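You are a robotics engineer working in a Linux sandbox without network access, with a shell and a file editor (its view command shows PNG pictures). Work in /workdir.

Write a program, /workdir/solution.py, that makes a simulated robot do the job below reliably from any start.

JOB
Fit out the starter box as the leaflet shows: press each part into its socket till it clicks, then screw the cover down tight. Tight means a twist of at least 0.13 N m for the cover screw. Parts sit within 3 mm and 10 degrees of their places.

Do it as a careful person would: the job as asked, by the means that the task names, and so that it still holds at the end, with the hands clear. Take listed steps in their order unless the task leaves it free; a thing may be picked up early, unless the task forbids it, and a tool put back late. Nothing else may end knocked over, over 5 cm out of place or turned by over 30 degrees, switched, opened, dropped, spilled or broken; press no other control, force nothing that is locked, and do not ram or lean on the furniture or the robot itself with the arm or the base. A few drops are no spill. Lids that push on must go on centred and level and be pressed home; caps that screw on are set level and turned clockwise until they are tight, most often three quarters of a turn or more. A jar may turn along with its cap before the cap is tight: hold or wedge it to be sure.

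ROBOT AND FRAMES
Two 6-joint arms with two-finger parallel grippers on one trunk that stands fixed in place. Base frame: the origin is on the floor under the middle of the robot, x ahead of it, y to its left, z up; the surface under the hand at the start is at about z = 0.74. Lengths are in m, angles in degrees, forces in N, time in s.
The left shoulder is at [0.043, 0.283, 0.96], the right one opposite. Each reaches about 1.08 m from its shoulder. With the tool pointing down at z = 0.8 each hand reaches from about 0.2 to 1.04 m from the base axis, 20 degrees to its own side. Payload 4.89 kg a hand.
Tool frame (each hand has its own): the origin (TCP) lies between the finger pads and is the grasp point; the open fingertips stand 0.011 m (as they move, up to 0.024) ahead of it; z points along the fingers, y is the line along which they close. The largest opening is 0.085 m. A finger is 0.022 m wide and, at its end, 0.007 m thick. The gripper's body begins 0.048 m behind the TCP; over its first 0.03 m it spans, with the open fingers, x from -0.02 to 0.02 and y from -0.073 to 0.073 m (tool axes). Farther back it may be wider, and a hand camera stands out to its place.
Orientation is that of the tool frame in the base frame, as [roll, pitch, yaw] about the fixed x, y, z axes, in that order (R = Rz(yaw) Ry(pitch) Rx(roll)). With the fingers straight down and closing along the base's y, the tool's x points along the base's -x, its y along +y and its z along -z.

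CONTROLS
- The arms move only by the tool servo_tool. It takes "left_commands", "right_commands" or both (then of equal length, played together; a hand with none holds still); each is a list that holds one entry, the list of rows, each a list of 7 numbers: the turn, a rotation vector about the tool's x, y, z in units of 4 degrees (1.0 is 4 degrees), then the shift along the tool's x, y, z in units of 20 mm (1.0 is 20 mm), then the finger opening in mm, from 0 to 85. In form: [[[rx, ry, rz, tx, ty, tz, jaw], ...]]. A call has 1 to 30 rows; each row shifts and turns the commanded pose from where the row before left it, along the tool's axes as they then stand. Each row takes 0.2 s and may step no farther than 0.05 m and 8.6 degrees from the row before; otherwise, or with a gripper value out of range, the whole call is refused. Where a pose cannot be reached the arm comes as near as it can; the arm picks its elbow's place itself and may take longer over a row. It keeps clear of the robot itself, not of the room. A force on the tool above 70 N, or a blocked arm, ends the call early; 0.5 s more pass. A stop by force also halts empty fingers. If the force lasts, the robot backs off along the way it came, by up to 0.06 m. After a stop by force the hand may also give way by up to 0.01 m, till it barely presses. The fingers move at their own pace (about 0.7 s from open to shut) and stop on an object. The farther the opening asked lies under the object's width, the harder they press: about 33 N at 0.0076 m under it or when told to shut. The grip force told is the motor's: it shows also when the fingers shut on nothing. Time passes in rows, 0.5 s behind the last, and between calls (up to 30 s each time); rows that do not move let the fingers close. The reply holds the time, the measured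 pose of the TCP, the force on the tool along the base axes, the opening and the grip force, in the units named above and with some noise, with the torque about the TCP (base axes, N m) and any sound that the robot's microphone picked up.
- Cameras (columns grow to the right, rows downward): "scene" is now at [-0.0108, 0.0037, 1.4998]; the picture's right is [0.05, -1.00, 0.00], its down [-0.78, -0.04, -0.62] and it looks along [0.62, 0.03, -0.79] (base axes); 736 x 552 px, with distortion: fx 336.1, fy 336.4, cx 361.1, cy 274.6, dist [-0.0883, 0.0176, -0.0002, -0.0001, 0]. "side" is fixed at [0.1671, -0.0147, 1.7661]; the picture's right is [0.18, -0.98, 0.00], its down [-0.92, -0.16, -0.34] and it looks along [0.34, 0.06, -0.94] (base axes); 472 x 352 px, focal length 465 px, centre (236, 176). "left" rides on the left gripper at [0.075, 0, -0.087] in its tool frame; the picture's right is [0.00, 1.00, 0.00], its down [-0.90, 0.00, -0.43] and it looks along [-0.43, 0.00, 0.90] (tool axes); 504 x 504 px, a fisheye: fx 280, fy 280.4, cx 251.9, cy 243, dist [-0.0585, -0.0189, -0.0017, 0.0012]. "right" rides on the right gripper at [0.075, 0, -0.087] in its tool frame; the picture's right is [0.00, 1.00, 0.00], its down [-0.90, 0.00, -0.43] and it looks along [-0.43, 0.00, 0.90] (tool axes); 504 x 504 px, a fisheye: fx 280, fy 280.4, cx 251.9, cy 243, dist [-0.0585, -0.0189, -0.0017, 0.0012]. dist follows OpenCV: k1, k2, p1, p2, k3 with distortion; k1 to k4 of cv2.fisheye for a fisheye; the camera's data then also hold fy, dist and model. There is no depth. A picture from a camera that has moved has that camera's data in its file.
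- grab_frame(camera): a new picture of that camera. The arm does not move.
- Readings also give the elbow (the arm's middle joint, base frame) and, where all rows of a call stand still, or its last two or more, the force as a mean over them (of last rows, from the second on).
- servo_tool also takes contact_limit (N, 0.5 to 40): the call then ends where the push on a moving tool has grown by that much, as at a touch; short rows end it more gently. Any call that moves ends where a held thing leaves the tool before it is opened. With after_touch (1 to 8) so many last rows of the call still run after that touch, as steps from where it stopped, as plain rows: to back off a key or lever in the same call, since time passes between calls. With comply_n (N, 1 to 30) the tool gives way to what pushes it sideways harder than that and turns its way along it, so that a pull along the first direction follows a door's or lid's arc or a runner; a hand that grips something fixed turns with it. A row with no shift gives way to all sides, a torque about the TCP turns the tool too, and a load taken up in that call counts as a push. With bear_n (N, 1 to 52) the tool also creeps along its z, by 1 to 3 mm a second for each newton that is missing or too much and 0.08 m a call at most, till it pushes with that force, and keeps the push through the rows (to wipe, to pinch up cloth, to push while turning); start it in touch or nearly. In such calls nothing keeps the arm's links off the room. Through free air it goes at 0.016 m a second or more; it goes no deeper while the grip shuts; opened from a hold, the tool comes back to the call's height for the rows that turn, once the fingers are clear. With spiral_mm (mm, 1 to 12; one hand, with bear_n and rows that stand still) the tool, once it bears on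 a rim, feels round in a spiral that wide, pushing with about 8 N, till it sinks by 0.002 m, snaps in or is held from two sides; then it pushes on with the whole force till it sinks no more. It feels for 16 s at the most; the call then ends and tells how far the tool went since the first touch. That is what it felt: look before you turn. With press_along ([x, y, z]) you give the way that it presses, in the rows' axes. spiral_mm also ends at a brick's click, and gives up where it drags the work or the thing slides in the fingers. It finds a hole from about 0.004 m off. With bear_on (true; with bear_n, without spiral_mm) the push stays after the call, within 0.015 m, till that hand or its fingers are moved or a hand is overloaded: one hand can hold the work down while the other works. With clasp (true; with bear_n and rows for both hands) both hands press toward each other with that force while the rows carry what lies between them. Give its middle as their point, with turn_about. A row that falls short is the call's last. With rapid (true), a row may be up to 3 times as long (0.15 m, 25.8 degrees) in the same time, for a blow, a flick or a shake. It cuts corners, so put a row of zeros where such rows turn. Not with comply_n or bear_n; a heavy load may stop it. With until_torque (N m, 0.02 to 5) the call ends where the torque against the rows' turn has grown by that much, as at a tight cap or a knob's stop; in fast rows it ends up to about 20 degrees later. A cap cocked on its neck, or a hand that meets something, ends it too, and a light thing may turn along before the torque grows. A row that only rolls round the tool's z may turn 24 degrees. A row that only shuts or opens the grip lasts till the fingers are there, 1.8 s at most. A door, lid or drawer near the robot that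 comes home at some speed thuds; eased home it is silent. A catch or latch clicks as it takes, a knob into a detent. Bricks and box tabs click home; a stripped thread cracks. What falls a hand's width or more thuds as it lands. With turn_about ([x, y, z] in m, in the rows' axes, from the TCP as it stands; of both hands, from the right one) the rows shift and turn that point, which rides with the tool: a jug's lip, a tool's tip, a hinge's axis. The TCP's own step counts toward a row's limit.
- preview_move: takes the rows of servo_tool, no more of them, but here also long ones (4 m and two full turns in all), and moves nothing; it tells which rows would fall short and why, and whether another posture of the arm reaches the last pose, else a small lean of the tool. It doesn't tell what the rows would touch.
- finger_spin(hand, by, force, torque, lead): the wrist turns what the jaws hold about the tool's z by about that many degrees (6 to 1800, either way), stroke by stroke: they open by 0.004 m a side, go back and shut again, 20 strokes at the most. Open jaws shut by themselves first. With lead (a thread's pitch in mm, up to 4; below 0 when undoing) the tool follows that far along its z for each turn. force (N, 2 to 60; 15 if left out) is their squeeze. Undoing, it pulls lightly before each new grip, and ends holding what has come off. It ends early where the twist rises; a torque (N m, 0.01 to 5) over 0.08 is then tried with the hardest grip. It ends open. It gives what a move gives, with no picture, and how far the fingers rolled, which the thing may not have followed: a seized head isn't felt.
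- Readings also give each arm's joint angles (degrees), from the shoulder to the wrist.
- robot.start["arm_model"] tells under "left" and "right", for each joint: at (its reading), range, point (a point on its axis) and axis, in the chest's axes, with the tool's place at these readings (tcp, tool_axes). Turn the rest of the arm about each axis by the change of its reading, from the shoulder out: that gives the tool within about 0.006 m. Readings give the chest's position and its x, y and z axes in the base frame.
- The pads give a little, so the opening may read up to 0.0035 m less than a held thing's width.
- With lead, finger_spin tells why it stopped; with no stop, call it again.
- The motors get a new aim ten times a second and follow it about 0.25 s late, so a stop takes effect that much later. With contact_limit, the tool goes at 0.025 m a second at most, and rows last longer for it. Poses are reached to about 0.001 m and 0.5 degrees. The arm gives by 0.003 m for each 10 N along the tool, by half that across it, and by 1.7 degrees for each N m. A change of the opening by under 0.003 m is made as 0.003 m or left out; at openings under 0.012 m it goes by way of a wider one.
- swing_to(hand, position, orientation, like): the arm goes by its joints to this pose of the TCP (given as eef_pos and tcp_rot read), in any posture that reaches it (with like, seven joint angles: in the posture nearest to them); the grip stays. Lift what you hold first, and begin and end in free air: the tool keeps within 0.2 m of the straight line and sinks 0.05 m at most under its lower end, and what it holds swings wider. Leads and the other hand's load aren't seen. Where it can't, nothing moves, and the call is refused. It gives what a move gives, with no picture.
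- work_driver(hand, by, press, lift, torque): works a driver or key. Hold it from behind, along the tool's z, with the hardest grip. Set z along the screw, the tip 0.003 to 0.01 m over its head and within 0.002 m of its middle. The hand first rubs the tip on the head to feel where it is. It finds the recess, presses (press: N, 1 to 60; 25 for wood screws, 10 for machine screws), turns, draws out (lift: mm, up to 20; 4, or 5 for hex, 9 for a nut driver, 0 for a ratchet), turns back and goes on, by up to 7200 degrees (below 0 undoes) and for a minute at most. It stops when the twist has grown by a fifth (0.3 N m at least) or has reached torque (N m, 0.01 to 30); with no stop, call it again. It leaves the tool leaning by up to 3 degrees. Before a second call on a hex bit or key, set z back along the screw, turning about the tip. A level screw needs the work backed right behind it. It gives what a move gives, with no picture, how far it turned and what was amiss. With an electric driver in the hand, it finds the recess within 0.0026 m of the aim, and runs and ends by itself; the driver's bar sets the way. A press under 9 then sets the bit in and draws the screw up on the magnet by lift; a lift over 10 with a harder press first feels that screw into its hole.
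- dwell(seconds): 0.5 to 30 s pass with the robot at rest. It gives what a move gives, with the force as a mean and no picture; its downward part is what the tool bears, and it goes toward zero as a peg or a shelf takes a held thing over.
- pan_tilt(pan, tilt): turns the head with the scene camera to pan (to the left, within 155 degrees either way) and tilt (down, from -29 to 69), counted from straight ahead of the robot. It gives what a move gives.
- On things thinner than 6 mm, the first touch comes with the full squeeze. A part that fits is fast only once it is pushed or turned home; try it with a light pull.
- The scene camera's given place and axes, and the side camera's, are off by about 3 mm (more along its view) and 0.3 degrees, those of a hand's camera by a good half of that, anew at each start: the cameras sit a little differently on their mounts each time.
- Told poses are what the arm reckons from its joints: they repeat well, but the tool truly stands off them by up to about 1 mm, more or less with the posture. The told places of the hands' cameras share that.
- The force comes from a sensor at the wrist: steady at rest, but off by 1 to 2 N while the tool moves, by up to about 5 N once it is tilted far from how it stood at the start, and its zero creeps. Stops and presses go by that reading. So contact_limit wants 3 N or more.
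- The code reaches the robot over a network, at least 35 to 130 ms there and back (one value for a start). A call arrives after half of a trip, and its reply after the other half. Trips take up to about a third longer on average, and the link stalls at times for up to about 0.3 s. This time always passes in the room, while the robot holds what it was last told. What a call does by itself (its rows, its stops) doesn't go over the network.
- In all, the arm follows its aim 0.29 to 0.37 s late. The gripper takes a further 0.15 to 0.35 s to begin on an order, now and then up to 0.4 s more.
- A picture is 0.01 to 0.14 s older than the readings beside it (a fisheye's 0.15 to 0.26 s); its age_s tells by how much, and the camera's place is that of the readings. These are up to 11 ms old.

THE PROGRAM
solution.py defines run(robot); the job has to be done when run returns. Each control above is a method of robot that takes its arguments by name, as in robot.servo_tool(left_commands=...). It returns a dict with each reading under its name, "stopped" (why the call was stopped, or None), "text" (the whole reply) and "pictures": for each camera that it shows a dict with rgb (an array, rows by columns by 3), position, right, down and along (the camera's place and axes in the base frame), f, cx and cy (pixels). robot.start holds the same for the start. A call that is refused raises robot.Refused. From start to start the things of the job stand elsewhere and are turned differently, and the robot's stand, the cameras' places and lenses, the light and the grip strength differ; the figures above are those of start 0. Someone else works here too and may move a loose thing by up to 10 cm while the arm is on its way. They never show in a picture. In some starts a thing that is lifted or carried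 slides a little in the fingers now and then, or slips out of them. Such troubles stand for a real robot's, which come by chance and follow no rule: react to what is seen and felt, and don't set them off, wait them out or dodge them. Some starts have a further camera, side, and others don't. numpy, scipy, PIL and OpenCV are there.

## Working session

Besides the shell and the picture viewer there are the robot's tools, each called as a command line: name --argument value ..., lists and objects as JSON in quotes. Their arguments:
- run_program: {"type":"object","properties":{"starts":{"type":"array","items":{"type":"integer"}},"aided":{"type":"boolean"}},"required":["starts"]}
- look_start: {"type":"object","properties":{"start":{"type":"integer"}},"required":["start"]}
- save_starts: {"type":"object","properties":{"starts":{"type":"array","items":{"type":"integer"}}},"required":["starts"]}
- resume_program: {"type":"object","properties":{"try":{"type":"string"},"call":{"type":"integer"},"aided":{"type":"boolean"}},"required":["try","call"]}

Start 0 reads:
time: 0.0
left_eef_pos: [0.5121, 0.2281, 1.0285]
left_tcp_rot: [-180.0, 0.0, 180.0]
left_wrist_force: [0.0, 0.0, 0.0]
left_ft_torque: [0.0, 0.0, 0.0]
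left_gripper_width: 0.0851
left_finger_force: 0.0
left_joint angles: [7.2, -0.3, 0.0, 107.3, 107.0, 90.0, 7.2]
left_elbow: [0.057, 0.4129, 1.385]
right_eef_pos: [0.5586, -0.2374, 1.0106]
right_tcp_rot: [-180.0, 0.0, -179.9]
right_wrist_force: [0.0, 0.0, 0.0]
right_ft_torque: [0.0, 0.0, 0.0]
right_gripper_width: 0.0851
right_finger_force: 0.0
right_joint angles: [5.5, 6.0, 0.0, 103.4, 109.4, 90.0, 5.5]
right_elbow: [0.1031, -0.409, 1.383]
chest position: [0.0, 0.0, 0.9599]
chest axes: [[1.0, 0.0, 0.0], [0.0, 1.0, 0.0], [0.0, 0.0, 1.0]]
head pan, tilt: [2.8, 51.8]
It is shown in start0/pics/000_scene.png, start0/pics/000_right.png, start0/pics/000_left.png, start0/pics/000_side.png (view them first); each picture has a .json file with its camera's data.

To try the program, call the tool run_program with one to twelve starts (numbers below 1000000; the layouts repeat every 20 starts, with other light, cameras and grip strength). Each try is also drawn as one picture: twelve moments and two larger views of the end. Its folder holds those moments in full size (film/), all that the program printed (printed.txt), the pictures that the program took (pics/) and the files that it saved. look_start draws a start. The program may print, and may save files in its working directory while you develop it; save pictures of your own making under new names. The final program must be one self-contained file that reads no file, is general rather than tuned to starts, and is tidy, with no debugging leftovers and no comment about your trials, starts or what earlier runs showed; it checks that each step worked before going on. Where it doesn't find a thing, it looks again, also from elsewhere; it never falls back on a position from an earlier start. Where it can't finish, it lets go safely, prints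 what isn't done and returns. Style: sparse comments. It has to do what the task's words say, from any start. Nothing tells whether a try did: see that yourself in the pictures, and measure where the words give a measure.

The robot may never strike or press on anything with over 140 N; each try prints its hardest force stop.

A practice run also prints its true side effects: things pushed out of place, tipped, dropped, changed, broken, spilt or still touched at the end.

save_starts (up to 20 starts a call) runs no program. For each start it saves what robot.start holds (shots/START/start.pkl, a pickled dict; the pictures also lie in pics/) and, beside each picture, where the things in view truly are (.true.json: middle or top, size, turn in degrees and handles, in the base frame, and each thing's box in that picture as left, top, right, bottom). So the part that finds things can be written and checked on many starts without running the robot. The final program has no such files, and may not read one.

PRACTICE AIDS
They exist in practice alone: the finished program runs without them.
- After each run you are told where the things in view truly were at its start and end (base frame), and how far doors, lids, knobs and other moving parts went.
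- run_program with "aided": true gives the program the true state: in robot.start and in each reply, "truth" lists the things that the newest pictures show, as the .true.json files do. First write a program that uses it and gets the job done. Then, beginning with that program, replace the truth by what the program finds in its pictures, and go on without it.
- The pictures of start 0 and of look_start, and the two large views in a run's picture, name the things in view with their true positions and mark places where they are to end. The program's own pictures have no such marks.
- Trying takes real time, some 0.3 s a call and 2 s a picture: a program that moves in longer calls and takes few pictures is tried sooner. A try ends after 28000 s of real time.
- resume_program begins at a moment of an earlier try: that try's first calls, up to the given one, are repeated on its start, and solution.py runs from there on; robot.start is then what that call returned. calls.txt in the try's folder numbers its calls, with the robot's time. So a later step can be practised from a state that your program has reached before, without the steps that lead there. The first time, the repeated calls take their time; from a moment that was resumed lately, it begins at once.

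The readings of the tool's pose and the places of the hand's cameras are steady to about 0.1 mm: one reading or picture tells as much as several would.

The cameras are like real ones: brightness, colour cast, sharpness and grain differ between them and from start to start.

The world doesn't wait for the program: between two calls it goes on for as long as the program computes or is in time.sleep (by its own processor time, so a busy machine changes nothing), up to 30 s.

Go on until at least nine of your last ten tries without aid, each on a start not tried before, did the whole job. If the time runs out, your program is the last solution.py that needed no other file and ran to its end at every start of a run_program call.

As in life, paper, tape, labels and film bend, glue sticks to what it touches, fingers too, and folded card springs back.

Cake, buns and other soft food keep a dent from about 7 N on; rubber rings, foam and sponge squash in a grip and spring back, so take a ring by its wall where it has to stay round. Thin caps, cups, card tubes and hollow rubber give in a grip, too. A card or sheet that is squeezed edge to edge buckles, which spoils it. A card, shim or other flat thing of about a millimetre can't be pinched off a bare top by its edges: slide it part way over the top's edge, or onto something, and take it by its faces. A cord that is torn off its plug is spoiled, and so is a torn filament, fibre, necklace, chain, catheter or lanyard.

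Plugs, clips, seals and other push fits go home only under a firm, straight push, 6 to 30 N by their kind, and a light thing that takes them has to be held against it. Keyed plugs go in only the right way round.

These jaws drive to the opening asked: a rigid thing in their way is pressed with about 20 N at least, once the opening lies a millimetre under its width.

```bash
cd /workdir; ls -laR . | head -50; cat start0/pics/*.json; nproc; free -g; python3 -V
```

```text
.:
total 16
drwxr-xr-x  4 agent agent 4096 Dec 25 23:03 .
drwxr-xr-x 22 root  root  4096 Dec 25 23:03 ..
drwxr-xr-x  2 agent agent 4096 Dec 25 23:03 pics
drwxr-xr-x  3 agent agent 4096 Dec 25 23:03 start0

./pics:
total 8
drwxr-xr-x 2 agent agent 4096 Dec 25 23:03 .
drwxr-xr-x 4 agent agent 4096 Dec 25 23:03 ..

./start0:
total 12
drwxr-xr-x 3 agent agent 4096 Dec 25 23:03 .
drwxr-xr-x 4 agent agent 4096 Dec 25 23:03 ..
drwxr-xr-x 2 agent agent 4096 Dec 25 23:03 pics

./start0/pics:
total 1592
drwxr-xr-x 2 agent agent   4096 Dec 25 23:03 .
drwxr-xr-x 3 agent agent   4096 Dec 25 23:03 ..
-rw-r--r-- 1 agent agent    275 Jan  1  1970 000_left.json
-rw-r--r-- 1 agent agent 332643 Jan  1  1970 000_left.png
-rw-r--r-- 1 agent agent    273 Jan  1  1970 000_right.json
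-rw-r--r-- 1 agent agent 401656 Jan  1  1970 000_right.png
-rw-r--r-- 1 agent agent    279 Jan  1  1970 000_scene.json
-rw-r--r-- 1 agent agent 605328 Jan  1  1970 000_scene.png
-rw-r--r-- 1 agent agent    198 Jan  1  1970 000_side.json
-rw-r--r-- 1 agent agent 257836 Jan  1  1970 000_side.png
{"position": [0.4371, 0.2283, 1.1158], "right": [-0.0002, 1.0, -0.0005], "down": [0.9026, 0.0004, 0.4303], "along": [0.4303, -0.0003, -0.9026], "f": 280.0, "cx": 251.9, "cy": 243.0, "fy": 280.4, "dist": [-0.0585, -0.0189, -0.0017, 0.0012], "model": "fisheye", "age_s": 0.211}{"position": [0.4832, -0.2373, 1.0982], "right": [-0.0017, 1.0, -0.0009], "down": [0.9025, 0.0019, 0.4306], "along": [0.4306, -0.0, -0.9025], "f": 280.0, "cx": 251.9, "cy": 243.0, "fy": 280.4, "dist": [-0.0585, -0.0189, -0.0017, 0.0012], "model": "fisheye", "age_s": 0.184}{"position": [-0.0108, 0.0037, 1.4998], "right": [0.0487, -0.9988, 0.0], "down": [-0.7847, -0.0382, -0.6186], "along": [0.6179, 0.0301, -0.7857], "f": 336.1, "cx": 361.1, "cy": 274.6, "fy": 336.4, "dist": [-0.0883, 0.0176, -0.0002, -0.0001, 0], "model": "radial", "age_s": 0.047}{"position": [0.1671, -0.0147, 1.7661], "right": [0.1757, -0.9844, 0.0], "down": [-0.9242, -0.1649, -0.3444], "along": [0.339, 0.0605, -0.9388], "f": 465.3, "cx": 236.0, "cy": 176.0, "age_s": 0.028}2
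               total        used        free      shared  buff/cache   available
Mem:               3           0           3           0           0           3
Swap:              0           0           0
Python 3.13.15
```

View /workdir/start0/pics/000_scene.png

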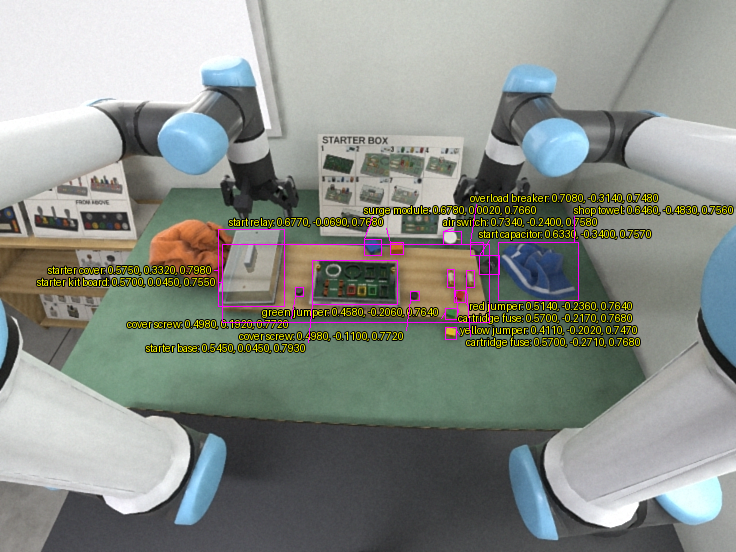

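View /workdir/start0/pics/000_right.png

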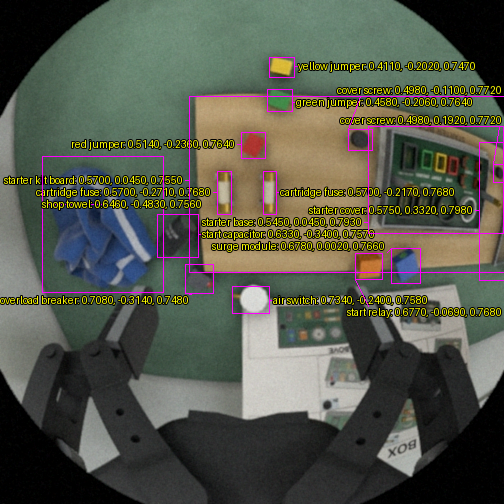

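View /workdir/start0/pics/000_left.png

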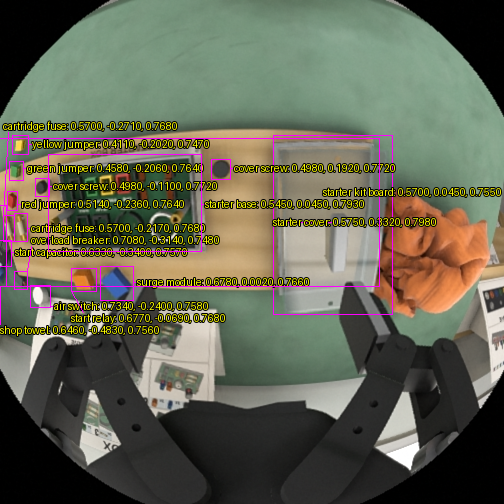

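View /workdir/start0/pics/000_side.png

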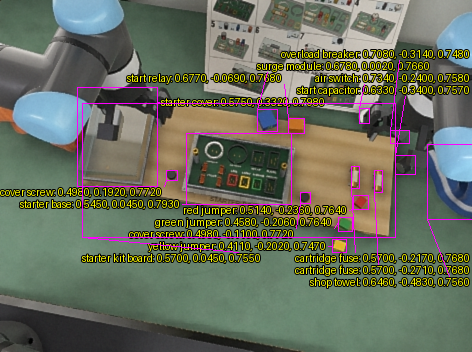

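save_starts --starts '[0,1,2,3,4,5,6,7,8,9,10,11,12,13,14,15,16,17,18,19]'

```text
shots/0: start.pkl, pics/000_scene.true.json, pics/000_right.true.json, pics/000_left.true.json, pics/000_side.true.json
shots/1: start.pkl, pics/000_scene.true.json, pics/000_right.true.json, pics/000_left.true.json, pics/000_side.true.json
shots/2: start.pkl, pics/000_scene.true.json, pics/000_right.true.json, pics/000_left.true.json, pics/000_side.true.json
shots/3: start.pkl, pics/000_scene.true.json, pics/000_right.true.json, pics/000_left.true.json, pics/000_side.true.json
shots/4: start.pkl, pics/000_scene.true.json, pics/000_right.true.json, pics/000_left.true.json, pics/000_side.true.json
shots/5: start.pkl, pics/000_scene.true.json, pics/000_right.true.json, pics/000_left.true.json, pics/000_side.true.json
shots/6: start.pkl, pics/000_scene.true.json, pics/000_right.true.json, pics/000_left.true.json, pics/000_side.true.json
shots/7: start.pkl, pics/000_scene.true.json, pics/000_right.true.json, pics/000_left.true.json, pics/000_side.true.json
shots/8: start.pkl, pics/000_scene.true.json, pics/000_right.true.json, pics/000_left.true.json, pics/000_side.true.json
shots/9: start.pkl, pics/000_scene.true.json, pics/000_right.true.json, pics/000_left.true.json, pics/000_side.true.json
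shots/10: start.pkl, pics/000_scene.true.json, pics/000_right.true.json, pics/000_left.true.json, pics/000_side.true.json
shots/11: start.pkl, pics/000_scene.true.json, pics/000_right.true.json, pics/000_left.true.json, pics/000_side.true.json
shots/12: start.pkl, pics/000_scene.true.json, pics/000_right.true.json, pics/000_left.true.json, pics/000_side.true.json
shots/13: start.pkl, pics/000_scene.true.json, pics/000_right.true.json, pics/000_left.true.json, pics/000_side.true.json
shots/14: start.pkl, pics/000_scene.true.json, pics/000_right.true.json, pics/000_left.true.json, pics/000_side.true.json
shots/15: start.pkl, pics/000_scene.true.json, pics/000_right.true.json, pics/000_left.true.json, pics/000_side.true.json
shots/16: start.pkl, pics/000_scene.true.json, pics/000_right.true.json, pics/000_left.true.json, pics/000_side.true.json
shots/17: start.pkl, pics/000_scene.true.json, pics/000_right.true.json, pics/000_left.true.json, pics/000_side.true.json
shots/18: start.pkl, pics/000_scene.true.json, pics/000_right.true.json, pics/000_left.true.json, pics/000_side.true.json
shots/19: start.pkl, pics/000_scene.true.json, pics/000_right.true.json, pics/000_left.true.json, pics/000_side.true.json
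```

```bash
cd /workdir; ls shots/0 shots/0/pics shots/1/pics; cat shots/0/pics/000_scene.true.json; echo; python3 -c "
import pickle
s=pickle.load(open('shots/0/start.pkl','rb'))
for k,v in s.items():
    if k=='pictures':
        for c,p in v.items(): print(c,{a:(b if a!='rgb' else b.shape) for a,b in p.items()})
    else: print(k,repr(v))
"; pip list 2>/dev/null
```

```text
shots/0:
pics
start.pkl

shots/0/pics:
000_left.json
000_left.png
000_left.true.json
000_right.json
000_right.png
000_right.true.json
000_scene.json
000_scene.png
000_scene.true.json
000_side.json
000_side.png
000_side.true.json

shots/1/pics:
000_left.json
000_left.png
000_left.true.json
000_right.json
000_right.png
000_right.true.json
000_scene.json
000_scene.png
000_scene.true.json
000_side.json
000_side.png
000_side.true.json
{"time_s": 0.0, "things": [{"name": "starter cover", "centre": [0.575, 0.332, 0.798], "size": [0.227, 0.137, 0.082], "yaw": 4.0, "tilt": 0, "foot_top_z": [0.757, 0.839], "box": [218, 229, 284, 306]}, {"name": "start capacitor", "centre": [0.633, -0.34, 0.757], "size": [0.034, 0.034, 0.052], "yaw": 133.0, "tilt": 90, "foot_top_z": [0.74, 0.774], "box": [479, 255, 499, 274]}, {"name": "air switch", "centre": [0.734, -0.24, 0.758], "size": [0.04, 0.053, 0.029], "yaw": 168.0, "tilt": 145, "foot_top_z": [0.732, 0.784], "box": [443, 231, 461, 244]}, {"name": "start relay", "centre": [0.677, -0.069, 0.768], "size": [0.022, 0.032, 0.037], "yaw": 10.0, "tilt": 90, "foot_top_z": [0.757, 0.779], "box": [390, 242, 403, 254]}, {"name": "surge module", "centre": [0.678, 0.002, 0.766], "size": [0.018, 0.036, 0.042], "yaw": -91.0, "tilt": 90, "foot_top_z": [0.757, 0.775], "box": [364, 239, 381, 255]}, {"name": "overload breaker", "centre": [0.708, -0.314, 0.748], "size": [0.016, 0.03, 0.038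], "yaw": 43.0, "tilt": 90, "foot_top_z": [0.74, 0.756], "box": [470, 242, 483, 255]}, {"name": "red jumper", "centre": [0.514, -0.236, 0.764], "size": [0.014, 0.02, 0.024], "yaw": 153.0, "tilt": 90, "foot_top_z": [0.757, 0.771], "box": [454, 290, 465, 302]}, {"name": "yellow jumper", "centre": [0.411, -0.202, 0.747], "size": [0.014, 0.02, 0.024], "yaw": -102.0, "tilt": 90, "foot_top_z": [0.74, 0.754], "box": [445, 327, 456, 339]}, {"name": "green jumper", "centre": [0.458, -0.206, 0.764], "size": [0.014, 0.02, 0.024], "yaw": 127.0, "tilt": 90, "foot_top_z": [0.757, 0.771], "box": [445, 308, 457, 319]}, {"name": "cartridge fuse", "centre": [0.57, -0.217, 0.768], "size": [0.051, 0.014, 0.014], "yaw": 0.0, "tilt": 0, "foot_top_z": [0.761, 0.775], "box": [447, 269, 454, 287]}, {"name": "cartridge fuse", "centre": [0.57, -0.271, 0.768], "size": [0.051, 0.014, 0.014], "yaw": 0.0, "tilt": 0, "foot_top_z": [0.761, 0.775], "box": [466, 270, 474, 287]}, {"name": "cover screw", "centre": [0.498, 0.192, 0.772], "size": [0.022, 0.022, 0.027], "yaw": -90.0, "tilt": 0, "foot_top_z": [0.759, 0.786], "box": [295, 287, 303, 296]}, {"name": "cover screw", "centre": [0.498, -0.11, 0.772], "size": [0.022, 0.022, 0.027], "yaw": -90.0, "tilt": 0, "foot_top_z": [0.759, 0.786], "box": [410, 291, 419, 300]}, {"name": "starter base", "centre": [0.545, 0.045, 0.793], "size": [0.22, 0.13, 0.072], "yaw": -90.0, "tilt": 0, "foot_top_z": [0.757, 0.829], "box": [312, 260, 397, 304]}, {"name": "starter kit board", "centre": [0.57, 0.045, 0.755], "size": [0.7, 0.24, 0.03], "yaw": -90.0, "tilt": 0, "foot_top_z": [0.74, 0.77], "box": [222, 244, 489, 322]}, {"name": "shop towel", "centre": [0.646, -0.483, 0.756], "corners": [[0.542, -0.446, 0.741], [0.547, -0.589, 0.741], [0.712, -0.546, 0.752], [0.666, -0.375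, 0.741]], "top_z": 0.796, "own_corners": [[0.672, -0.504, 0.741], [0.706, -0.416, 0.772], [0.666, -0.375, 0.741], [0.547, -0.589, 0.741]], "lies_open": 0.27, "box": [498, 242, 578, 300]}]}
stopped None
text 'time: 0.0\nleft_eef_pos: [0.5121, 0.2281, 1.0285]\nleft_tcp_rot: [-180.0, 0.0, 180.0]\nleft_wrist_force: [0.0, 0.0, 0.0]\nleft_ft_torque: [0.0, 0.0, 0.0]\nleft_gripper_width: 0.0851\nleft_finger_force: 0.0\nleft_joint angles: [7.2, -0.3, 0.0, 107.3, 107.0, 90.0, 7.2]\nleft_elbow: [0.057, 0.4129, 1.385]\nright_eef_pos: [0.5586, -0.2374, 1.0106]\nright_tcp_rot: [-180.0, 0.0, -179.9]\nright_wrist_force: [0.0, 0.0, 0.0]\nright_ft_torque: [0.0, 0.0, 0.0]\nright_gripper_width: 0.0851\nright_finger_force: 0.0\nright_joint angles: [5.5, 6.0, 0.0, 103.4, 109.4, 90.0, 5.5]\nright_elbow: [0.1031, -0.409, 1.383]\nchest position: [0.0, 0.0, 0.9599]\nchest axes: [[1.0, 0.0, 0.0], [0.0, 1.0, 0.0], [0.0, 0.0, 1.0]]\nhead pan, tilt: [2.8, 51.8]'
time 0.0
left_eef_pos [0.5121, 0.2281, 1.0285]
left_tcp_rot [-180.0, 0.0, 180.0]
left_wrist_force [0.0, 0.0, 0.0]
left_ft_torque [0.0, 0.0, 0.0]
left_gripper_width 0.0851
left_finger_force 0.0
left_joint angles [7.2, -0.3, 0.0, 107.3, 107.0, 90.0, 7.2]
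left_elbow [0.057, 0.4129, 1.385]
right_eef_pos [0.5586, -0.2374, 1.0106]
right_tcp_rot [-180.0, 0.0, -179.9]
right_wrist_force [0.0, 0.0, 0.0]
right_ft_torque [0.0, 0.0, 0.0]
right_gripper_width 0.0851
right_finger_force 0.0
right_joint angles [5.5, 6.0, 0.0, 103.4, 109.4, 90.0, 5.5]
right_elbow [0.1031, -0.409, 1.383]
chest position [0.0, 0.0, 0.9599]
chest axes [[1.0, 0.0, 0.0], [0.0, 1.0, 0.0], [0.0, 0.0, 1.0]]
head pan, tilt [2.8, 51.8]
scene {'position': array([-0.0108,  0.0037,  1.4998]), 'right': array([ 0.0487, -0.9988,  0.    ]), 'down': array([-0.7847, -0.0382, -0.6186]), 'along': array([ 0.6179,  0.0301, -0.7857]), 'f': 336.1, 'cx': 361.1, 'cy': 274.6, 'fy': 336.4, 'dist': array([-0.0883,  0.0176, -0.0002, -0.0001,  0.    ]), 'model': 'radial', 'age_s': 0.047, 'rgb': (552, 736, 3)}
right {'position': array([ 0.4832, -0.2373,  1.0982]), 'right': array([-1.7e-03,  1.0e+00, -9.0e-04]), 'down': array([0.9025, 0.0019, 0.4306]), 'along': array([ 0.4306, -0.    , -0.9025]), 'f': 280.0, 'cx': 251.9, 'cy': 243.0, 'fy': 280.4, 'dist': array([-0.0585, -0.0189, -0.0017,  0.0012]), 'model': 'fisheye', 'age_s': 0.184, 'rgb': (504, 504, 3)}
left {'position': array([0.4371, 0.2283, 1.1158]), 'right': array([-2.e-04,  1.e+00, -5.e-04]), 'down': array([9.026e-01, 4.000e-04, 4.303e-01]), 'along': array([ 4.303e-01, -3.000e-04, -9.026e-01]), 'f': 280.0, 'cx': 251.9, 'cy': 243.0, 'fy': 280.4, 'dist': array([-0.0585, -0.0189, -0.0017,  0.0012]), 'model': 'fisheye', 'age_s': 0.211, 'rgb': (504, 504, 3)}
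side {'position': array([ 0.1671, -0.0147,  1.7661]), 'right': array([ 0.1757, -0.9844,  0.    ]), 'down': array([-0.9242, -0.1649, -0.3444]), 'along': array([ 0.339 ,  0.0605, -0.9388]), 'f': 465.3, 'cx': 236.0, 'cy': 176.0, 'age_s': 0.028, 'rgb': (352, 472, 3)}
arm_model {'left': {'at': [7.17, -0.32, 0.0, 107.29, 106.97, 90.01, 7.16], 'range': [[-170.0, 170.0], [-95.0, 112.0], [0.0, 0.0], [2.0, 164.0], [-66.0, 273.0], [-170.0, 170.0], [-175.0, 175.0]], 'point': [[0.06, 0.42, 0.0], [0.0428, 0.2831, 0.0], [0.0428, 0.2831, 0.0], [0.0568, 0.4134, 0.425], [0.4288, 0.3666, 0.3106], [0.4129, 0.2406, 0.3106], [0.5121, 0.2281, 0.2106]], 'axis': [[0.0, 0.0, -1.0], [0.1248, 0.9922, 0.0], [0.0, 0.0, 0.0], [0.1248, 0.9922, 0.0], [-0.1248, -0.9922, 0.0], [0.9922, -0.1248, 0.0001], [-0.0001, -0.0001, 1.0]], 'slides': [False, False, False, False, False, False, False], 'tcp': [0.5122, 0.2281, 0.0686], 'tool_axes': [[-1.0, 0.0002, -0.0001], [0.0002, 1.0, 0.0001], [0.0001, 0.0001, -1.0]]}, 'right': {'at': [5.52, 5.95, 0.0, 103.42, 109.37, 90.03, 5.46], 'range': [[-170.0, 170.0], [-95.0, 112.0], [0.0, 0.0], [2.0, 164.0], [-66.0, 273.0], [-170.0, 170.0], [-175.0, 175.0]], 'point': [[0.06, -0.42, 0.0], [0.0467, -0.2826, 0.0], [0.0467, -0.2826, 0.0], [0.1032, -0.4088, 0.4227], [0.4713, -0.3732, 0.2927], [0.4591, -0.2468, 0.2927], [0.5586, -0.2372, 0.1927]], 'axis': [[0.0, 0.0, 1.0], [-0.0963, 0.9954, 0.0], [0.0, 0.0, 0.0], [-0.0963, 0.9954, 0.0], [0.0963, -0.9954, 0.0], [-0.9954, -0.0963, 0.0], [0.0, -0.0005, -1.0]], 'slides': [False, False, False, False, False, False, False], 'tcp': [0.5586, -0.2373, 0.0506], 'tool_axes': [[-1.0, -0.0012, 0.0], [-0.0012, 1.0, -0.0005], [0.0, -0.0005, -1.0]]}}
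```

```bash
cd /workdir; python3 -c "
import cv2,scipy,numpy,PIL;print(cv2.__version__,scipy.__version__,numpy.__version__,PIL.__version__)
"; python3 -c "import matplotlib" ; python3 -c "import numba"; which gcc g++; 
python3 - <<'E'
import json,glob
for s in range(20):
    th={}
    for f in sorted(glob.glob(f'shots/{s}/pics/*.true.json')):
        for t in json.load(open(f))['things']:
            th[(t['name'],tuple(t['centre']))]=t
    print('---',s)
    for k,t in sorted(th.items()):
        print('  ',t['name'],t['centre'],t.get('size'),t.get('yaw'),t.get('tilt'),{a:b for a,b in t.items() if a not in('name','centre','size','yaw','tilt','box','foot_top_z','corners','own_corners','top_z','lies_open')} or '')
    if s==5: break
E
```

```text
4.12.0 1.16.1 2.3.5 12.3.0
--- 0
   air switch [0.734, -0.24, 0.758] [0.04, 0.053, 0.029] 168.0 145 
   cartridge fuse [0.57, -0.271, 0.768] [0.051, 0.014, 0.014] 0.0 0 
   cartridge fuse [0.57, -0.217, 0.768] [0.051, 0.014, 0.014] 0.0 0 
   cover screw [0.498, -0.11, 0.772] [0.022, 0.022, 0.027] -90.0 0 
   cover screw [0.498, 0.192, 0.772] [0.022, 0.022, 0.027] -90.0 0 
   green jumper [0.458, -0.206, 0.764] [0.014, 0.02, 0.024] 127.0 90 
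   overload breaker [0.708, -0.314, 0.748] [0.016, 0.03, 0.038] 43.0 90 
   red jumper [0.514, -0.236, 0.764] [0.014, 0.02, 0.024] 153.0 90 
   shop towel [0.646, -0.483, 0.756] None None None 
   start capacitor [0.633, -0.34, 0.757] [0.034, 0.034, 0.052] 133.0 90 
   start relay [0.677, -0.069, 0.768] [0.022, 0.032, 0.037] 10.0 90 
   starter base [0.545, 0.045, 0.793] [0.22, 0.13, 0.072] -90.0 0 
   starter cover [0.575, 0.332, 0.798] [0.227, 0.137, 0.082] 4.0 0 
   starter kit board [0.57, 0.045, 0.755] [0.7, 0.24, 0.03] -90.0 0 
   surge module [0.678, 0.002, 0.766] [0.018, 0.036, 0.042] -91.0 90 
   yellow jumper [0.411, -0.202, 0.747] [0.014, 0.02, 0.024] -102.0 90 
--- 1
   air switch [0.646, -0.341, 0.755] [0.04, 0.053, 0.029] 68.0 0 
   cartridge fuse [0.57, -0.271, 0.768] [0.051, 0.014, 0.014] 0.0 0 
   cartridge fuse [0.57, -0.217, 0.768] [0.051, 0.014, 0.014] 0.0 0 
   cover screw [0.498, -0.11, 0.772] [0.022, 0.022, 0.027] -90.0 0 
   cover screw [0.498, 0.192, 0.772] [0.022, 0.022, 0.027] -90.0 0 
   green jumper [0.396, -0.206, 0.75] [0.014, 0.02, 0.024] 17.0 90 
   overload breaker [0.578, -0.342, 0.748] [0.016, 0.03, 0.038] 165.0 90 
   red jumper [0.454, -0.157, 0.764] [0.014, 0.02, 0.024] -156.0 90 
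   shop towel [0.646, -0.483, 0.756] None None None 
   start capacitor [0.652, -0.206, 0.774] [0.034, 0.034, 0.052] 87.0 90 
   start relay [0.704, -0.262, 0.761] [0.022, 0.032, 0.037] 0.0 72 
   starter base [0.545, 0.045, 0.793] [0.22, 0.13, 0.072] -90.0 0 
   starter cover [0.57, 0.29, 0.798] [0.227, 0.137, 0.082] 0.0 0 
   starter kit board [0.57, 0.045, 0.755] [0.7, 0.24, 0.03] -90.0 0 
   surge module [0.665, -0.051, 0.766] [0.018, 0.036, 0.042] 18.0 90 
   yellow jumper [0.424, -0.113, 0.747] [0.014, 0.02, 0.024] -137.0 90 
--- 2
   air switch [0.695, -0.211, 0.771] [0.04, 0.053, 0.029] -127.0 0 
   cartridge fuse [0.62, -0.321, 0.768] [0.051, 0.014, 0.014] 0.0 0 
   cartridge fuse [0.62, -0.267, 0.768] [0.051, 0.014, 0.014] 0.0 0 
   cover screw [0.548, -0.16, 0.772] [0.022, 0.022, 0.027] -90.0 0 
   cover screw [0.548, 0.142, 0.772] [0.022, 0.022, 0.027] -90.0 0 
   green jumper [0.587, -0.223, 0.764] [0.014, 0.02, 0.024] -44.0 90 
   overload breaker [0.778, -0.239, 0.748] [0.016, 0.03, 0.038] 84.0 90 
   red jumper [0.455, -0.353, 0.747] [0.014, 0.02, 0.024] 156.0 90 
   shop towel [0.696, -0.532, 0.756] None None None 
   start capacitor [0.606, -0.378, 0.757] [0.034, 0.034, 0.052] 180.0 90 
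   start relay [0.727, -0.394, 0.751] [0.022, 0.032, 0.037] 135.0 90 
   starter base [0.595, -0.005, 0.793] [0.22, 0.13, 0.072] -90.0 0 
   starter cover [0.62, 0.24, 0.798] [0.227, 0.137, 0.082] 0.0 0 
   starter kit board [0.62, -0.005, 0.755] [0.7, 0.24, 0.03] -90.0 0 
   surge module [0.68, -0.309, 0.766] [0.018, 0.036, 0.042] 121.0 90 
   yellow jumper [0.543, -0.323, 0.764] [0.014, 0.02, 0.024] -123.0 90 
--- 3
   air switch [0.656, -0.038, 0.771] [0.04, 0.053, 0.029] -34.0 0 
   cartridge fuse [0.57, -0.171, 0.768] [0.051, 0.014, 0.014] 0.0 0 
   cartridge fuse [0.57, -0.117, 0.768] [0.051, 0.014, 0.014] 0.0 0 
   cover screw [0.498, -0.01, 0.772] [0.022, 0.022, 0.027] -90.0 0 
   cover screw [0.498, 0.292, 0.772] [0.022, 0.022, 0.027] -90.0 0 
   green jumper [0.429, -0.214, 0.752] [0.014, 0.02, 0.024] -172.0 0 
   overload breaker [0.681, -0.107, 0.765] [0.016, 0.03, 0.038] 5.0 90 
   red jumper [0.538, -0.022, 0.764] [0.014, 0.02, 0.024] 15.0 90 
   start capacitor [0.68, -0.223, 0.757] [0.034, 0.034, 0.052] -78.0 90 
   start relay [0.554, -0.254, 0.751] [0.022, 0.032, 0.037] 55.0 90 
   starter base [0.545, 0.145, 0.793] [0.22, 0.13, 0.072] -90.0 0 
   starter box leaflet [0.825, 0.185, 0.873] [0.42, 0.193, 0.265] -92.0 0 
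   starter cover [0.57, 0.39, 0.798] [0.227, 0.137, 0.082] 0.0 0 
   starter kit board [0.57, 0.145, 0.755] [0.7, 0.24, 0.03] -90.0 0 
   surge module [0.68, 0.1, 0.766] [0.018, 0.036, 0.042] -26.0 90 
   yellow jumper [0.433, -0.115, 0.747] [0.014, 0.02, 0.024] -160.0 90 
--- 4
   air switch [0.683, -0.101, 0.771] [0.04, 0.053, 0.029] -167.0 0 
   cartridge fuse [0.67, -0.221, 0.768] [0.051, 0.014, 0.014] 0.0 0 
   cartridge fuse [0.67, -0.167, 0.768] [0.051, 0.014, 0.014] 0.0 0 
   cover screw [0.598, -0.06, 0.772] [0.022, 0.022, 0.027] -90.0 0 
   cover screw [0.598, 0.242, 0.772] [0.022, 0.022, 0.027] -90.0 0 
   green jumper [0.51, -0.039, 0.747] [0.014, 0.02, 0.024] 38.0 90 
   overload breaker [0.748, -0.007, 0.765] [0.016, 0.03, 0.038] 173.0 90 
   red jumper [0.51, -0.094, 0.747] [0.014, 0.02, 0.024] -130.0 90 
   shop towel [0.746, -0.432, 0.756] None None None 
   start capacitor [0.77, 0.116, 0.774] [0.034, 0.034, 0.052] -163.0 90 
   start relay [0.804, -0.268, 0.751] [0.022, 0.032, 0.037] -45.0 90 
   starter base [0.645, 0.095, 0.793] [0.22, 0.13, 0.072] -90.0 0 
   starter cover [0.67, 0.34, 0.798] [0.227, 0.137, 0.082] 0.0 0 
   starter kit board [0.67, 0.095, 0.755] [0.7, 0.24, 0.03] -90.0 0 
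   surge module [0.753, -0.268, 0.758] [0.018, 0.036, 0.042] -90.0 90 
   yellow jumper [0.557, -0.157, 0.764] [0.014, 0.02, 0.024] 127.0 90 
--- 5
   air switch [0.716, -0.303, 0.771] [0.04, 0.053, 0.029] -7.0 0 
   cartridge fuse [0.62, -0.321, 0.768] [0.051, 0.014, 0.014] 0.0 0 
   cartridge fuse [0.62, -0.267, 0.768] [0.051, 0.014, 0.014] 0.0 0 
   cover screw [0.548, -0.16, 0.772] [0.022, 0.022, 0.027] -90.0 0 
   cover screw [0.548, 0.142, 0.772] [0.022, 0.022, 0.027] -90.0 0 
   green jumper [0.549, -0.234, 0.764] [0.014, 0.02, 0.024] 119.0 90 
   overload breaker [0.721, -0.011, 0.765] [0.016, 0.03, 0.038] 148.0 90 
   red jumper [0.536, -0.374, 0.752] [0.014, 0.02, 0.024] -5.0 180 
   start capacitor [0.715, -0.105, 0.774] [0.034, 0.034, 0.052] -150.0 90 
   start relay [0.735, -0.379, 0.751] [0.022, 0.032, 0.037] 152.0 90 
   starter base [0.595, -0.005, 0.793] [0.22, 0.13, 0.072] -90.0 0 
   starter box leaflet [0.879, 0.029, 0.873] [0.42, 0.193, 0.265] -85.0 0 
   starter cover [0.62, 0.24, 0.798] [0.227, 0.137, 0.082] 0.0 0 
   starter kit board [0.62, -0.005, 0.755] [0.7, 0.24, 0.03] -90.0 0 
   surge module [0.776, -0.252, 0.749] [0.018, 0.036, 0.042] 15.0 90 
   yellow jumper [0.569, -0.383, 0.752] [0.014, 0.02, 0.024] -127.0 0 Traceback (most recent call last):
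  File "<string>", line 1, in <module>
    import matplotlib
ModuleNotFoundError: No module named 'matplotlib'
Traceback (most recent call last):
  File "<string>", line 1, in <module>
    import numba
ModuleNotFoundError: No module named 'numba'
which: no gcc in (/usr/local/sbin:/usr/local/bin:/usr/sbin:/usr/bin:/sbin:/bin)
which: no g++ in (/usr/local/sbin:/usr/local/bin:/usr/sbin:/usr/bin:/sbin:/bin)
```

```bash
cd /workdir; mkdir -p tmp; python3 - <<'E'
import cv2,numpy as np
ims=[cv2.imread(f'shots/{s}/pics/000_scene.png') for s in range(20)]
print([i.shape for i in ims])
ims=[cv2.resize(i,(736,552))[100:400,130:630] for i in ims]
for k in range(2):
    rows=[np.hstack(ims[k*12+r*3:k*12+r*3+3]) for r in range(4) if len(ims[k*12+r*3:k*12+r*3+3])==3]
    cv2.imwrite(f'tmp/m{k}.png',np.vstack(rows))
E
```

```text
[(552, 736, 3), (552, 736, 3), (552, 736, 3), (552, 736, 3), (552, 736, 3), (552, 736, 3), (552, 736, 3), (552, 736, 3), (552, 736, 3), (552, 736, 3), (552, 736, 3), (552, 736, 3), (552, 736, 3), (552, 736, 3), (552, 736, 3), (552, 736, 3), (552, 736, 3), (552, 736, 3), (552, 736, 3), (552, 736, 3)]
```

View /workdir/tmp/m0.png

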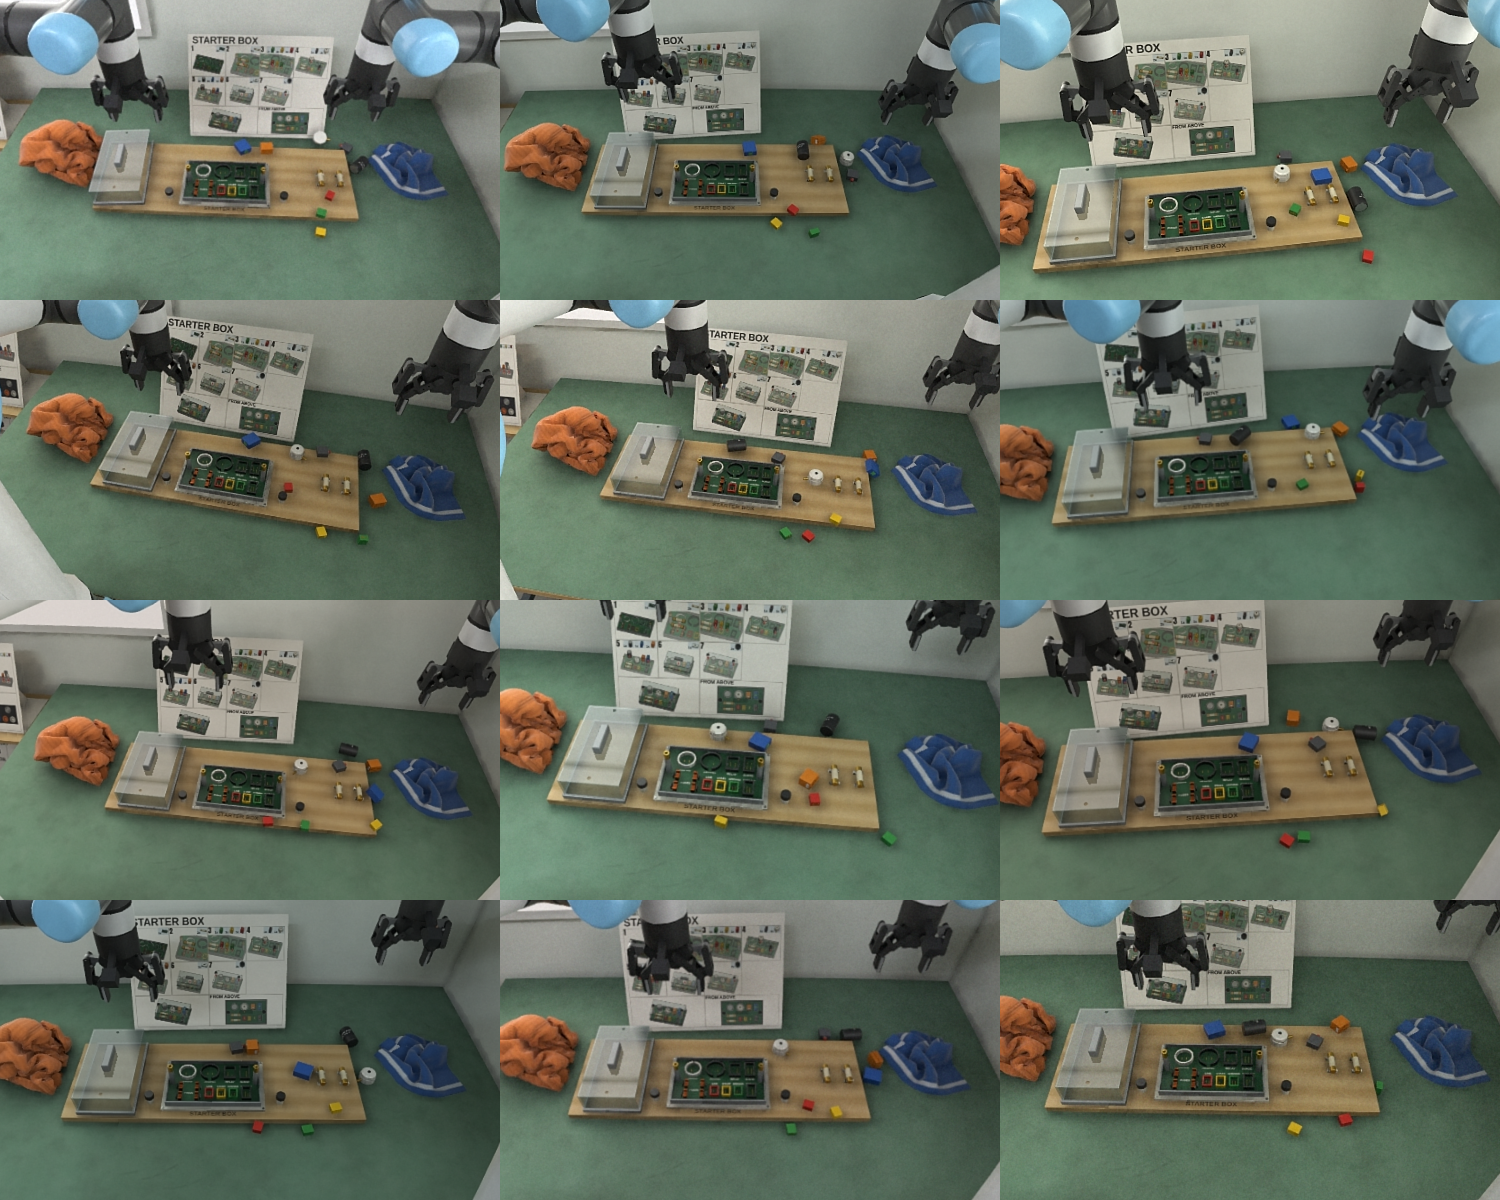

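```bash
cd /workdir; python3 - <<'E'
import json,glob
import numpy as np
for s in range(20):
    th={}
    for f in sorted(glob.glob(f'shots/{s}/pics/*.true.json')):
        for t in json.load(open(f))['things']:
            th[(t['name'],tuple(t['centre']))]=t
    b=[t for t in th.values() if t['name']=='starter base'][0]
    o=np.array(b['centre']);o[2]=0.74
    print('---',s,b['centre'],b['yaw'], sorted(set(t['name'] for t in th.values())-{'air switch','cartridge fuse','cover screw','green jumper','red jumper','yellow jumper','overload breaker','start capacitor','start relay','starter base','starter cover','starter kit board','surge module'}))
    out=[]
    for k,t in sorted(th.items()):
        if t['name'] in('starter base','starter kit board','shop towel','starter box leaflet','cover screw','cartridge fuse'):continue
        c=np.round((np.array(t['centre'])-o)*1000).astype(int)
        out.append(f"{t['name'].replace('start ','').replace('starter ','')[:5]} {c[0]},{c[1]},{c[2]} y{t.get('yaw'):.0f} t{t.get('tilt')}")
    print('  ',' | '.join(out))
E
```

```text
--- 0 [0.545, 0.045, 0.793] -90.0 ['shop towel']
   air s 189,-285,18 y168 t145 | green -87,-251,24 y127 t90 | overl 163,-359,8 y43 t90 | red j -31,-281,24 y153 t90 | capac 88,-385,17 y133 t90 | relay 132,-114,28 y10 t90 | cover 30,287,58 y4 t0 | surge 133,-43,26 y-91 t90 | yello -134,-247,7 y-102 t90
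--- 1 [0.545, 0.045, 0.793] -90.0 ['shop towel']
   air s 101,-386,15 y68 t0 | green -149,-251,10 y17 t90 | overl 33,-387,8 y165 t90 | red j -91,-202,24 y-156 t90 | capac 107,-251,34 y87 t90 | relay 159,-307,21 y0 t72 | cover 25,245,58 y0 t0 | surge 120,-96,26 y18 t90 | yello -121,-158,7 y-137 t90
--- 2 [0.595, -0.005, 0.793] -90.0 ['shop towel']
   air s 100,-206,31 y-127 t0 | green -8,-218,24 y-44 t90 | overl 183,-234,8 y84 t90 | red j -140,-348,7 y156 t90 | capac 11,-373,17 y180 t90 | relay 132,-389,11 y135 t90 | cover 25,245,58 y0 t0 | surge 85,-304,26 y121 t90 | yello -52,-318,24 y-123 t90
--- 3 [0.545, 0.145, 0.793] -90.0 ['starter box leaflet']
   air s 111,-183,31 y-34 t0 | green -116,-359,12 y-172 t0 | overl 136,-252,25 y5 t90 | red j -7,-167,24 y15 t90 | capac 135,-368,17 y-78 t90 | relay 9,-399,11 y55 t90 | cover 25,245,58 y0 t0 | surge 135,-45,26 y-26 t90 | yello -112,-260,7 y-160 t90
--- 4 [0.645, 0.095, 0.793] -90.0 ['shop towel']
   air s 38,-196,31 y-167 t0 | green -135,-134,7 y38 t90 | overl 103,-102,25 y173 t90 | red j -135,-189,7 y-130 t90 | capac 125,21,34 y-163 t90 | relay 159,-363,11 y-45 t90 | cover 25,245,58 y0 t0 | surge 108,-363,18 y-90 t90 | yello -88,-252,24 y127 t90
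--- 5 [0.595, -0.005, 0.793] -90.0 ['starter box leaflet']
   air s 121,-298,31 y-7 t0 | green -46,-229,24 y119 t90 | overl 126,-6,25 y148 t90 | red j -59,-369,12 y-5 t180 | capac 120,-100,34 y-150 t90 | relay 140,-374,11 y152 t90 | cover 25,245,58 y0 t0 | surge 181,-247,9 y15 t90 | yello -26,-378,12 y-127 t0
--- 6 [0.545, 0.045, 0.793] -90.0 ['shop towel']
   air s 91,-155,31 y-128 t0 | green -93,-169,24 y177 t90 | overl 116,-273,25 y-174 t90 | red j -91,-77,24 y-179 t90 | capac 192,-306,17 y-103 t90 | relay 140,-376,11 y-135 t90 | cover 25,245,58 y0 t0 | surge 33,-362,21 y-90 t112 | yello -72,-348,24 y-74 t90
--- 7 [0.545, 0.095, 0.793] -90.0 ['shop towel', 'starter box leaflet']
   air s 122,0,31 y-31 t0 | green -112,-369,7 y-132 t90 | overl 180,-117,8 y164 t90 | red j -41,-217,24 y12 t90 | capac 188,-261,17 y-23 t90 | relay 7,-205,28 y-103 t90 | cover 25,245,58 y0 t0 | surge 105,-93,26 y95 t90 | yello -107,-27,10 y163 t90
--- 8 [0.545, -0.005, 0.793] -90.0 ['shop towel']
   air s 165,-309,15 y-19 t0 | green -135,-183,7 y-99 t90 | overl 101,-251,25 y155 t90 | red j -141,-147,7 y-131 t90 | capac 134,-379,17 y-56 t90 | relay 200,-215,11 y18 t90 | cover 25,245,58 y0 t0 | surge 112,-94,26 y158 t90 | yello -88,-359,17 y-90 t130
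--- 9 [0.595, 0.045, 0.793] -90.0 ['shop towel']
   air s 37,-377,15 y-154 t0 | green -117,-213,7 y101 t90 | overl 124,-57,25 y-174 t90 | red j -110,-102,7 y166 t90 | capac 175,-359,17 y-76 t90 | relay 122,-96,28 y-66 t90 | cover 25,245,58 y0 t0 | surge 43,-219,26 y96 t90 | yello -68,-281,24 y112 t90
--- 10 [0.545, 0.045, 0.793] -90.0 ['shop towel']
   air s 103,-158,31 y-45 t0 | green -120,-166,7 y5 t90 | overl 175,-281,8 y-7 t90 | red j -66,-208,24 y82 t90 | capac 168,-350,17 y6 t90 | relay 82,-398,16 y-74 t90 | cover 25,245,58 y0 t0 | surge 32,-382,9 y73 t90 | yello -85,-269,24 y63 t90
--- 11 [0.545, 0.045, 0.793] -90.0 ['shop towel']
   air s 97,-155,31 y17 t0 | green -30,-360,12 y-104 t180 | overl 91,-233,25 y-173 t90 | red j -109,-276,7 y105 t90 | capac 121,-91,34 y-167 t90 | relay 140,-297,28 y19 t90 | cover 25,245,58 y0 t0 | surge 120,1,26 y122 t90 | yello -132,-170,7 y61 t90
--- 12 [0.545, -0.055, 0.793] -90.0 ['shop towel']
   air s 117,-237,31 y-92 t0 | green -145,-254,7 y137 t90 | overl 19,-234,25 y-171 t90 | red j -69,-233,24 y106 t90 | capac 95,-160,43 y-90 t0 | relay 167,-284,11 y-170 t90 | cover 25,245,58 y0 t0 | surge 177,-345,9 y-118 t90 | yello -136,-118,7 y-139 t90
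--- 13 [0.645, 0.095, 0.793] -90.0 ['shop towel']
   air s 162,-275,22 y-104 t18 | green -137,-255,7 y7 t90 | overl 110,-110,25 y170 t90 | red j -127,-153,7 y-78 t90 | capac 13,-206,34 y8 t90 | relay 134,-401,11 y108 t90 | cover 25,245,58 y0 t0 | surge 103,-57,26 y-108 t90 | yello -116,-245,12 y178 t180
--- 14 [0.595, -0.005, 0.793] -90.0 ['starter box leaflet']
   air s 14,-167,31 y95 t0 | green -66,-205,24 y169 t90 | overl 32,-376,8 y110 t90 | red j -74,-340,24 y-113 t90 | capac 167,-246,26 y4 t65 | relay 96,-377,11 y2 t90 | cover 25,245,58 y0 t0 | surge 169,-294,16 y11 t90 | yello -95,-302,24 y179 t90
--- 15 [0.595, -0.005, 0.793] -90.0 ['shop towel']
   air s 61,-387,15 y89 t0 | green -35,-198,24 y-82 t90 | overl 107,-104,25 y156 t90 | red j -138,-345,7 y-41 t90 | capac 93,-232,34 y-166 t90 | relay 87,-284,28 y-76 t90 | cover 25,245,58 y0 t0 | surge 159,-342,18 y-3 t90 | yello -109,-255,7 y101 t90
--- 16 [0.545, 0.045, 0.793] -90.0 ['shop towel']
   air s 171,-302,15 y-27 t0 | green -119,-85,7 y91 t90 | overl 20,-385,8 y-66 t90 | red j -55,-283,24 y18 t90 | capac 101,-193,34 y175 t90 | relay 167,-372,11 y45 t90 | cover 25,245,58 y0 t0 | surge 91,-135,26 y45 t90 | yello -137,-194,7 y-57 t90
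--- 17 [0.595, -0.005, 0.793] -90.0 ['shop towel']
   air s 11,-160,31 y-53 t0 | green -118,-220,7 y32 t90 | overl 73,-143,25 y170 t90 | red j -128,-336,7 y121 t90 | capac 118,-19,34 y-113 t90 | relay 198,-305,11 y-150 t90 | cover 25,245,58 y0 t0 | surge 73,-383,9 y44 t90 | yello -139,-111,7 y-169 t90
--- 18 [0.545, -0.055, 0.793] -90.0 ['shop towel']
   air s 122,-238,31 y0 t0 | green -122,-144,7 y7 t90 | overl 59,-160,25 y-178 t90 | red j -94,-212,24 y171 t90 | capac 116,-99,34 y138 t90 | relay 46,-395,11 y-74 t90 | cover 16,254,58 y0 t0 | surge 189,-338,9 y-142 t90 | yello -111,-61,7 y107 t90Traceback (most recent call last):
  File "<stdin>", line 8, in <module>
IndexError: list index out of range
```

```bash
cd /workdir; mkdir -p dev; cat > dev/lib0.py <<'E'
import numpy as np, cv2, pickle, time
from scipy.spatial.transform import Rotation as Rot

def rpy(a): return Rot.from_euler('xyz', a, degrees=True).as_matrix()
def rv(v): return Rot.from_rotvec(v).as_matrix()
def Rz(a): return rv([0,0,np.radians(a)])
def Ry(a): return rv([0,np.radians(a),0])
def Rx(a): return rv([np.radians(a),0,0])
DOWN=np.diag([-1.,1,-1])
CAM_P=np.array([0.075,0,-0.087])
CAM_R=np.array([[0,1,0],[-0.9026,0,-0.4305],[-0.4305,0,0.9026]]).T

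class Arm:
    def __init__(s,robot,side):
        s.r=robot; s.side=side; s.take(robot.start); s.jaw=s.w*1000; s.jaw=min(85,s.jaw)
    def take(s,o):
        s.o=o; s.p=np.array(o[s.side+'_eef_pos']); s.R=rpy(o[s.side+'_tcp_rot']); s.w=o[s.side+'_gripper_width']
        s.f=np.array(o[s.side+'_wrist_force']); s.q=o[s.side+'_joint angles']
    def rows(s,p,R,jaw=None,step=0.04,ang=8,p0=None,R0=None):
        p0=s.p if p0 is None else p0; R0=s.R if R0 is None else R0
        jaw=s.jaw if jaw is None else jaw
        w=Rot.from_matrix(R0.T@R).as_rotvec(); d=np.asarray(p)-p0
        n=max(1,int(np.ceil(max(np.linalg.norm(d)/step,np.degrees(np.linalg.norm(w))/ang))))
        out=[];Rc=R0
        for i in range(n):
            out.append([*(np.degrees(w)/n/4),*(Rc.T@d/n/0.02),jaw]); Rc=Rc@rv(w/n)
        return [[float(x) for x in r] for r in out]
    def send(s,rows,**k):
        for i in range(0,len(rows),30):
            o=s.r.servo_tool(**{s.side+'_commands':[rows[i:i+30]]},**k); s.take(o); s.jaw=rows[min(i+29,len(rows)-1)][6]
            if o['stopped']: print('STOP',o['stopped']); break
        return o
    def go(s,p,R=None,jaw=None,step=0.04,ang=8,**k):
        R=s.R if R is None else R
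        o=s.send(s.rows(p,R,jaw,step,ang),**k)
        s.err=(np.round((s.p-p)*1000,2),round(np.degrees(np.linalg.norm(Rot.from_matrix(R.T@s.R).as_rotvec())),2))
        return o
    def cam_to(s,pos,target,down):
        z=np.asarray(target,float)-pos; z/=np.linalg.norm(z); y=down-z*np.dot(down,z); y/=np.linalg.norm(y)
        Rc=np.array([np.cross(y,z),y,z]).T; R=Rc@CAM_R.T
        return np.asarray(pos)-R@CAM_P,R
    def pic(s):
        return s.r.grab_frame(camera=s.side)['pictures'][s.side]
E
cat > dev/e1.py <<'E'
def run(robot):
    print(robot.start['truth'] if 'truth' in robot.start else None)
    A=Arm(robot,'right'); L=Arm(robot,'left')
    L.go([0.45,0.45,1.05]); print(L.err)
    print(L.o['text']); print({k:type(v) for k,v in L.o.items()}); print(list(L.o['pictures']))
    pics=[]
    T={t['name']:t for t in robot.start['truth']}
    c=np.array(T['starter box leaflet']['centre'])
    for pos,tg in [(c+[-0.27,0,0.14],c+[-0.03,0,0.0]),(c+[-0.17,-0.1,0.14],c+[-0.0,-0.1,0.05]),(c+[-0.17,0.02,0.14],c+[-0.0,0.02,0.05]),(c+[-0.17,0.14,0.14],c+[-0.0,0.14,0.05]),(c+[-0.21,0.1,0.08],c+[-0.05,0.1,-0.05]),(c+[-0.21,-0.1,0.08],c+[-0.05,-0.1,-0.05])]:
        p,R=A.cam_to(np.array(pos),tg,np.array([0.3,0,1]))
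        A.go(p,R); print(p,A.err,A.q); pics.append(A.pic())
    b=np.array(T['starter base']['centre'])
    for dy in (0.07,0,-0.07):
        A.go(b+[0.0,dy,0.1],DOWN); A.go(b+[0.02,dy,0.03],DOWN@Ry(20)); print(A.err,A.q); pics.append(A.pic())
    pickle.dump(pics,open('e1.pkl','wb'))
E
cat dev/lib0.py dev/e1.py > solution.py
```

```text
(no output)
```

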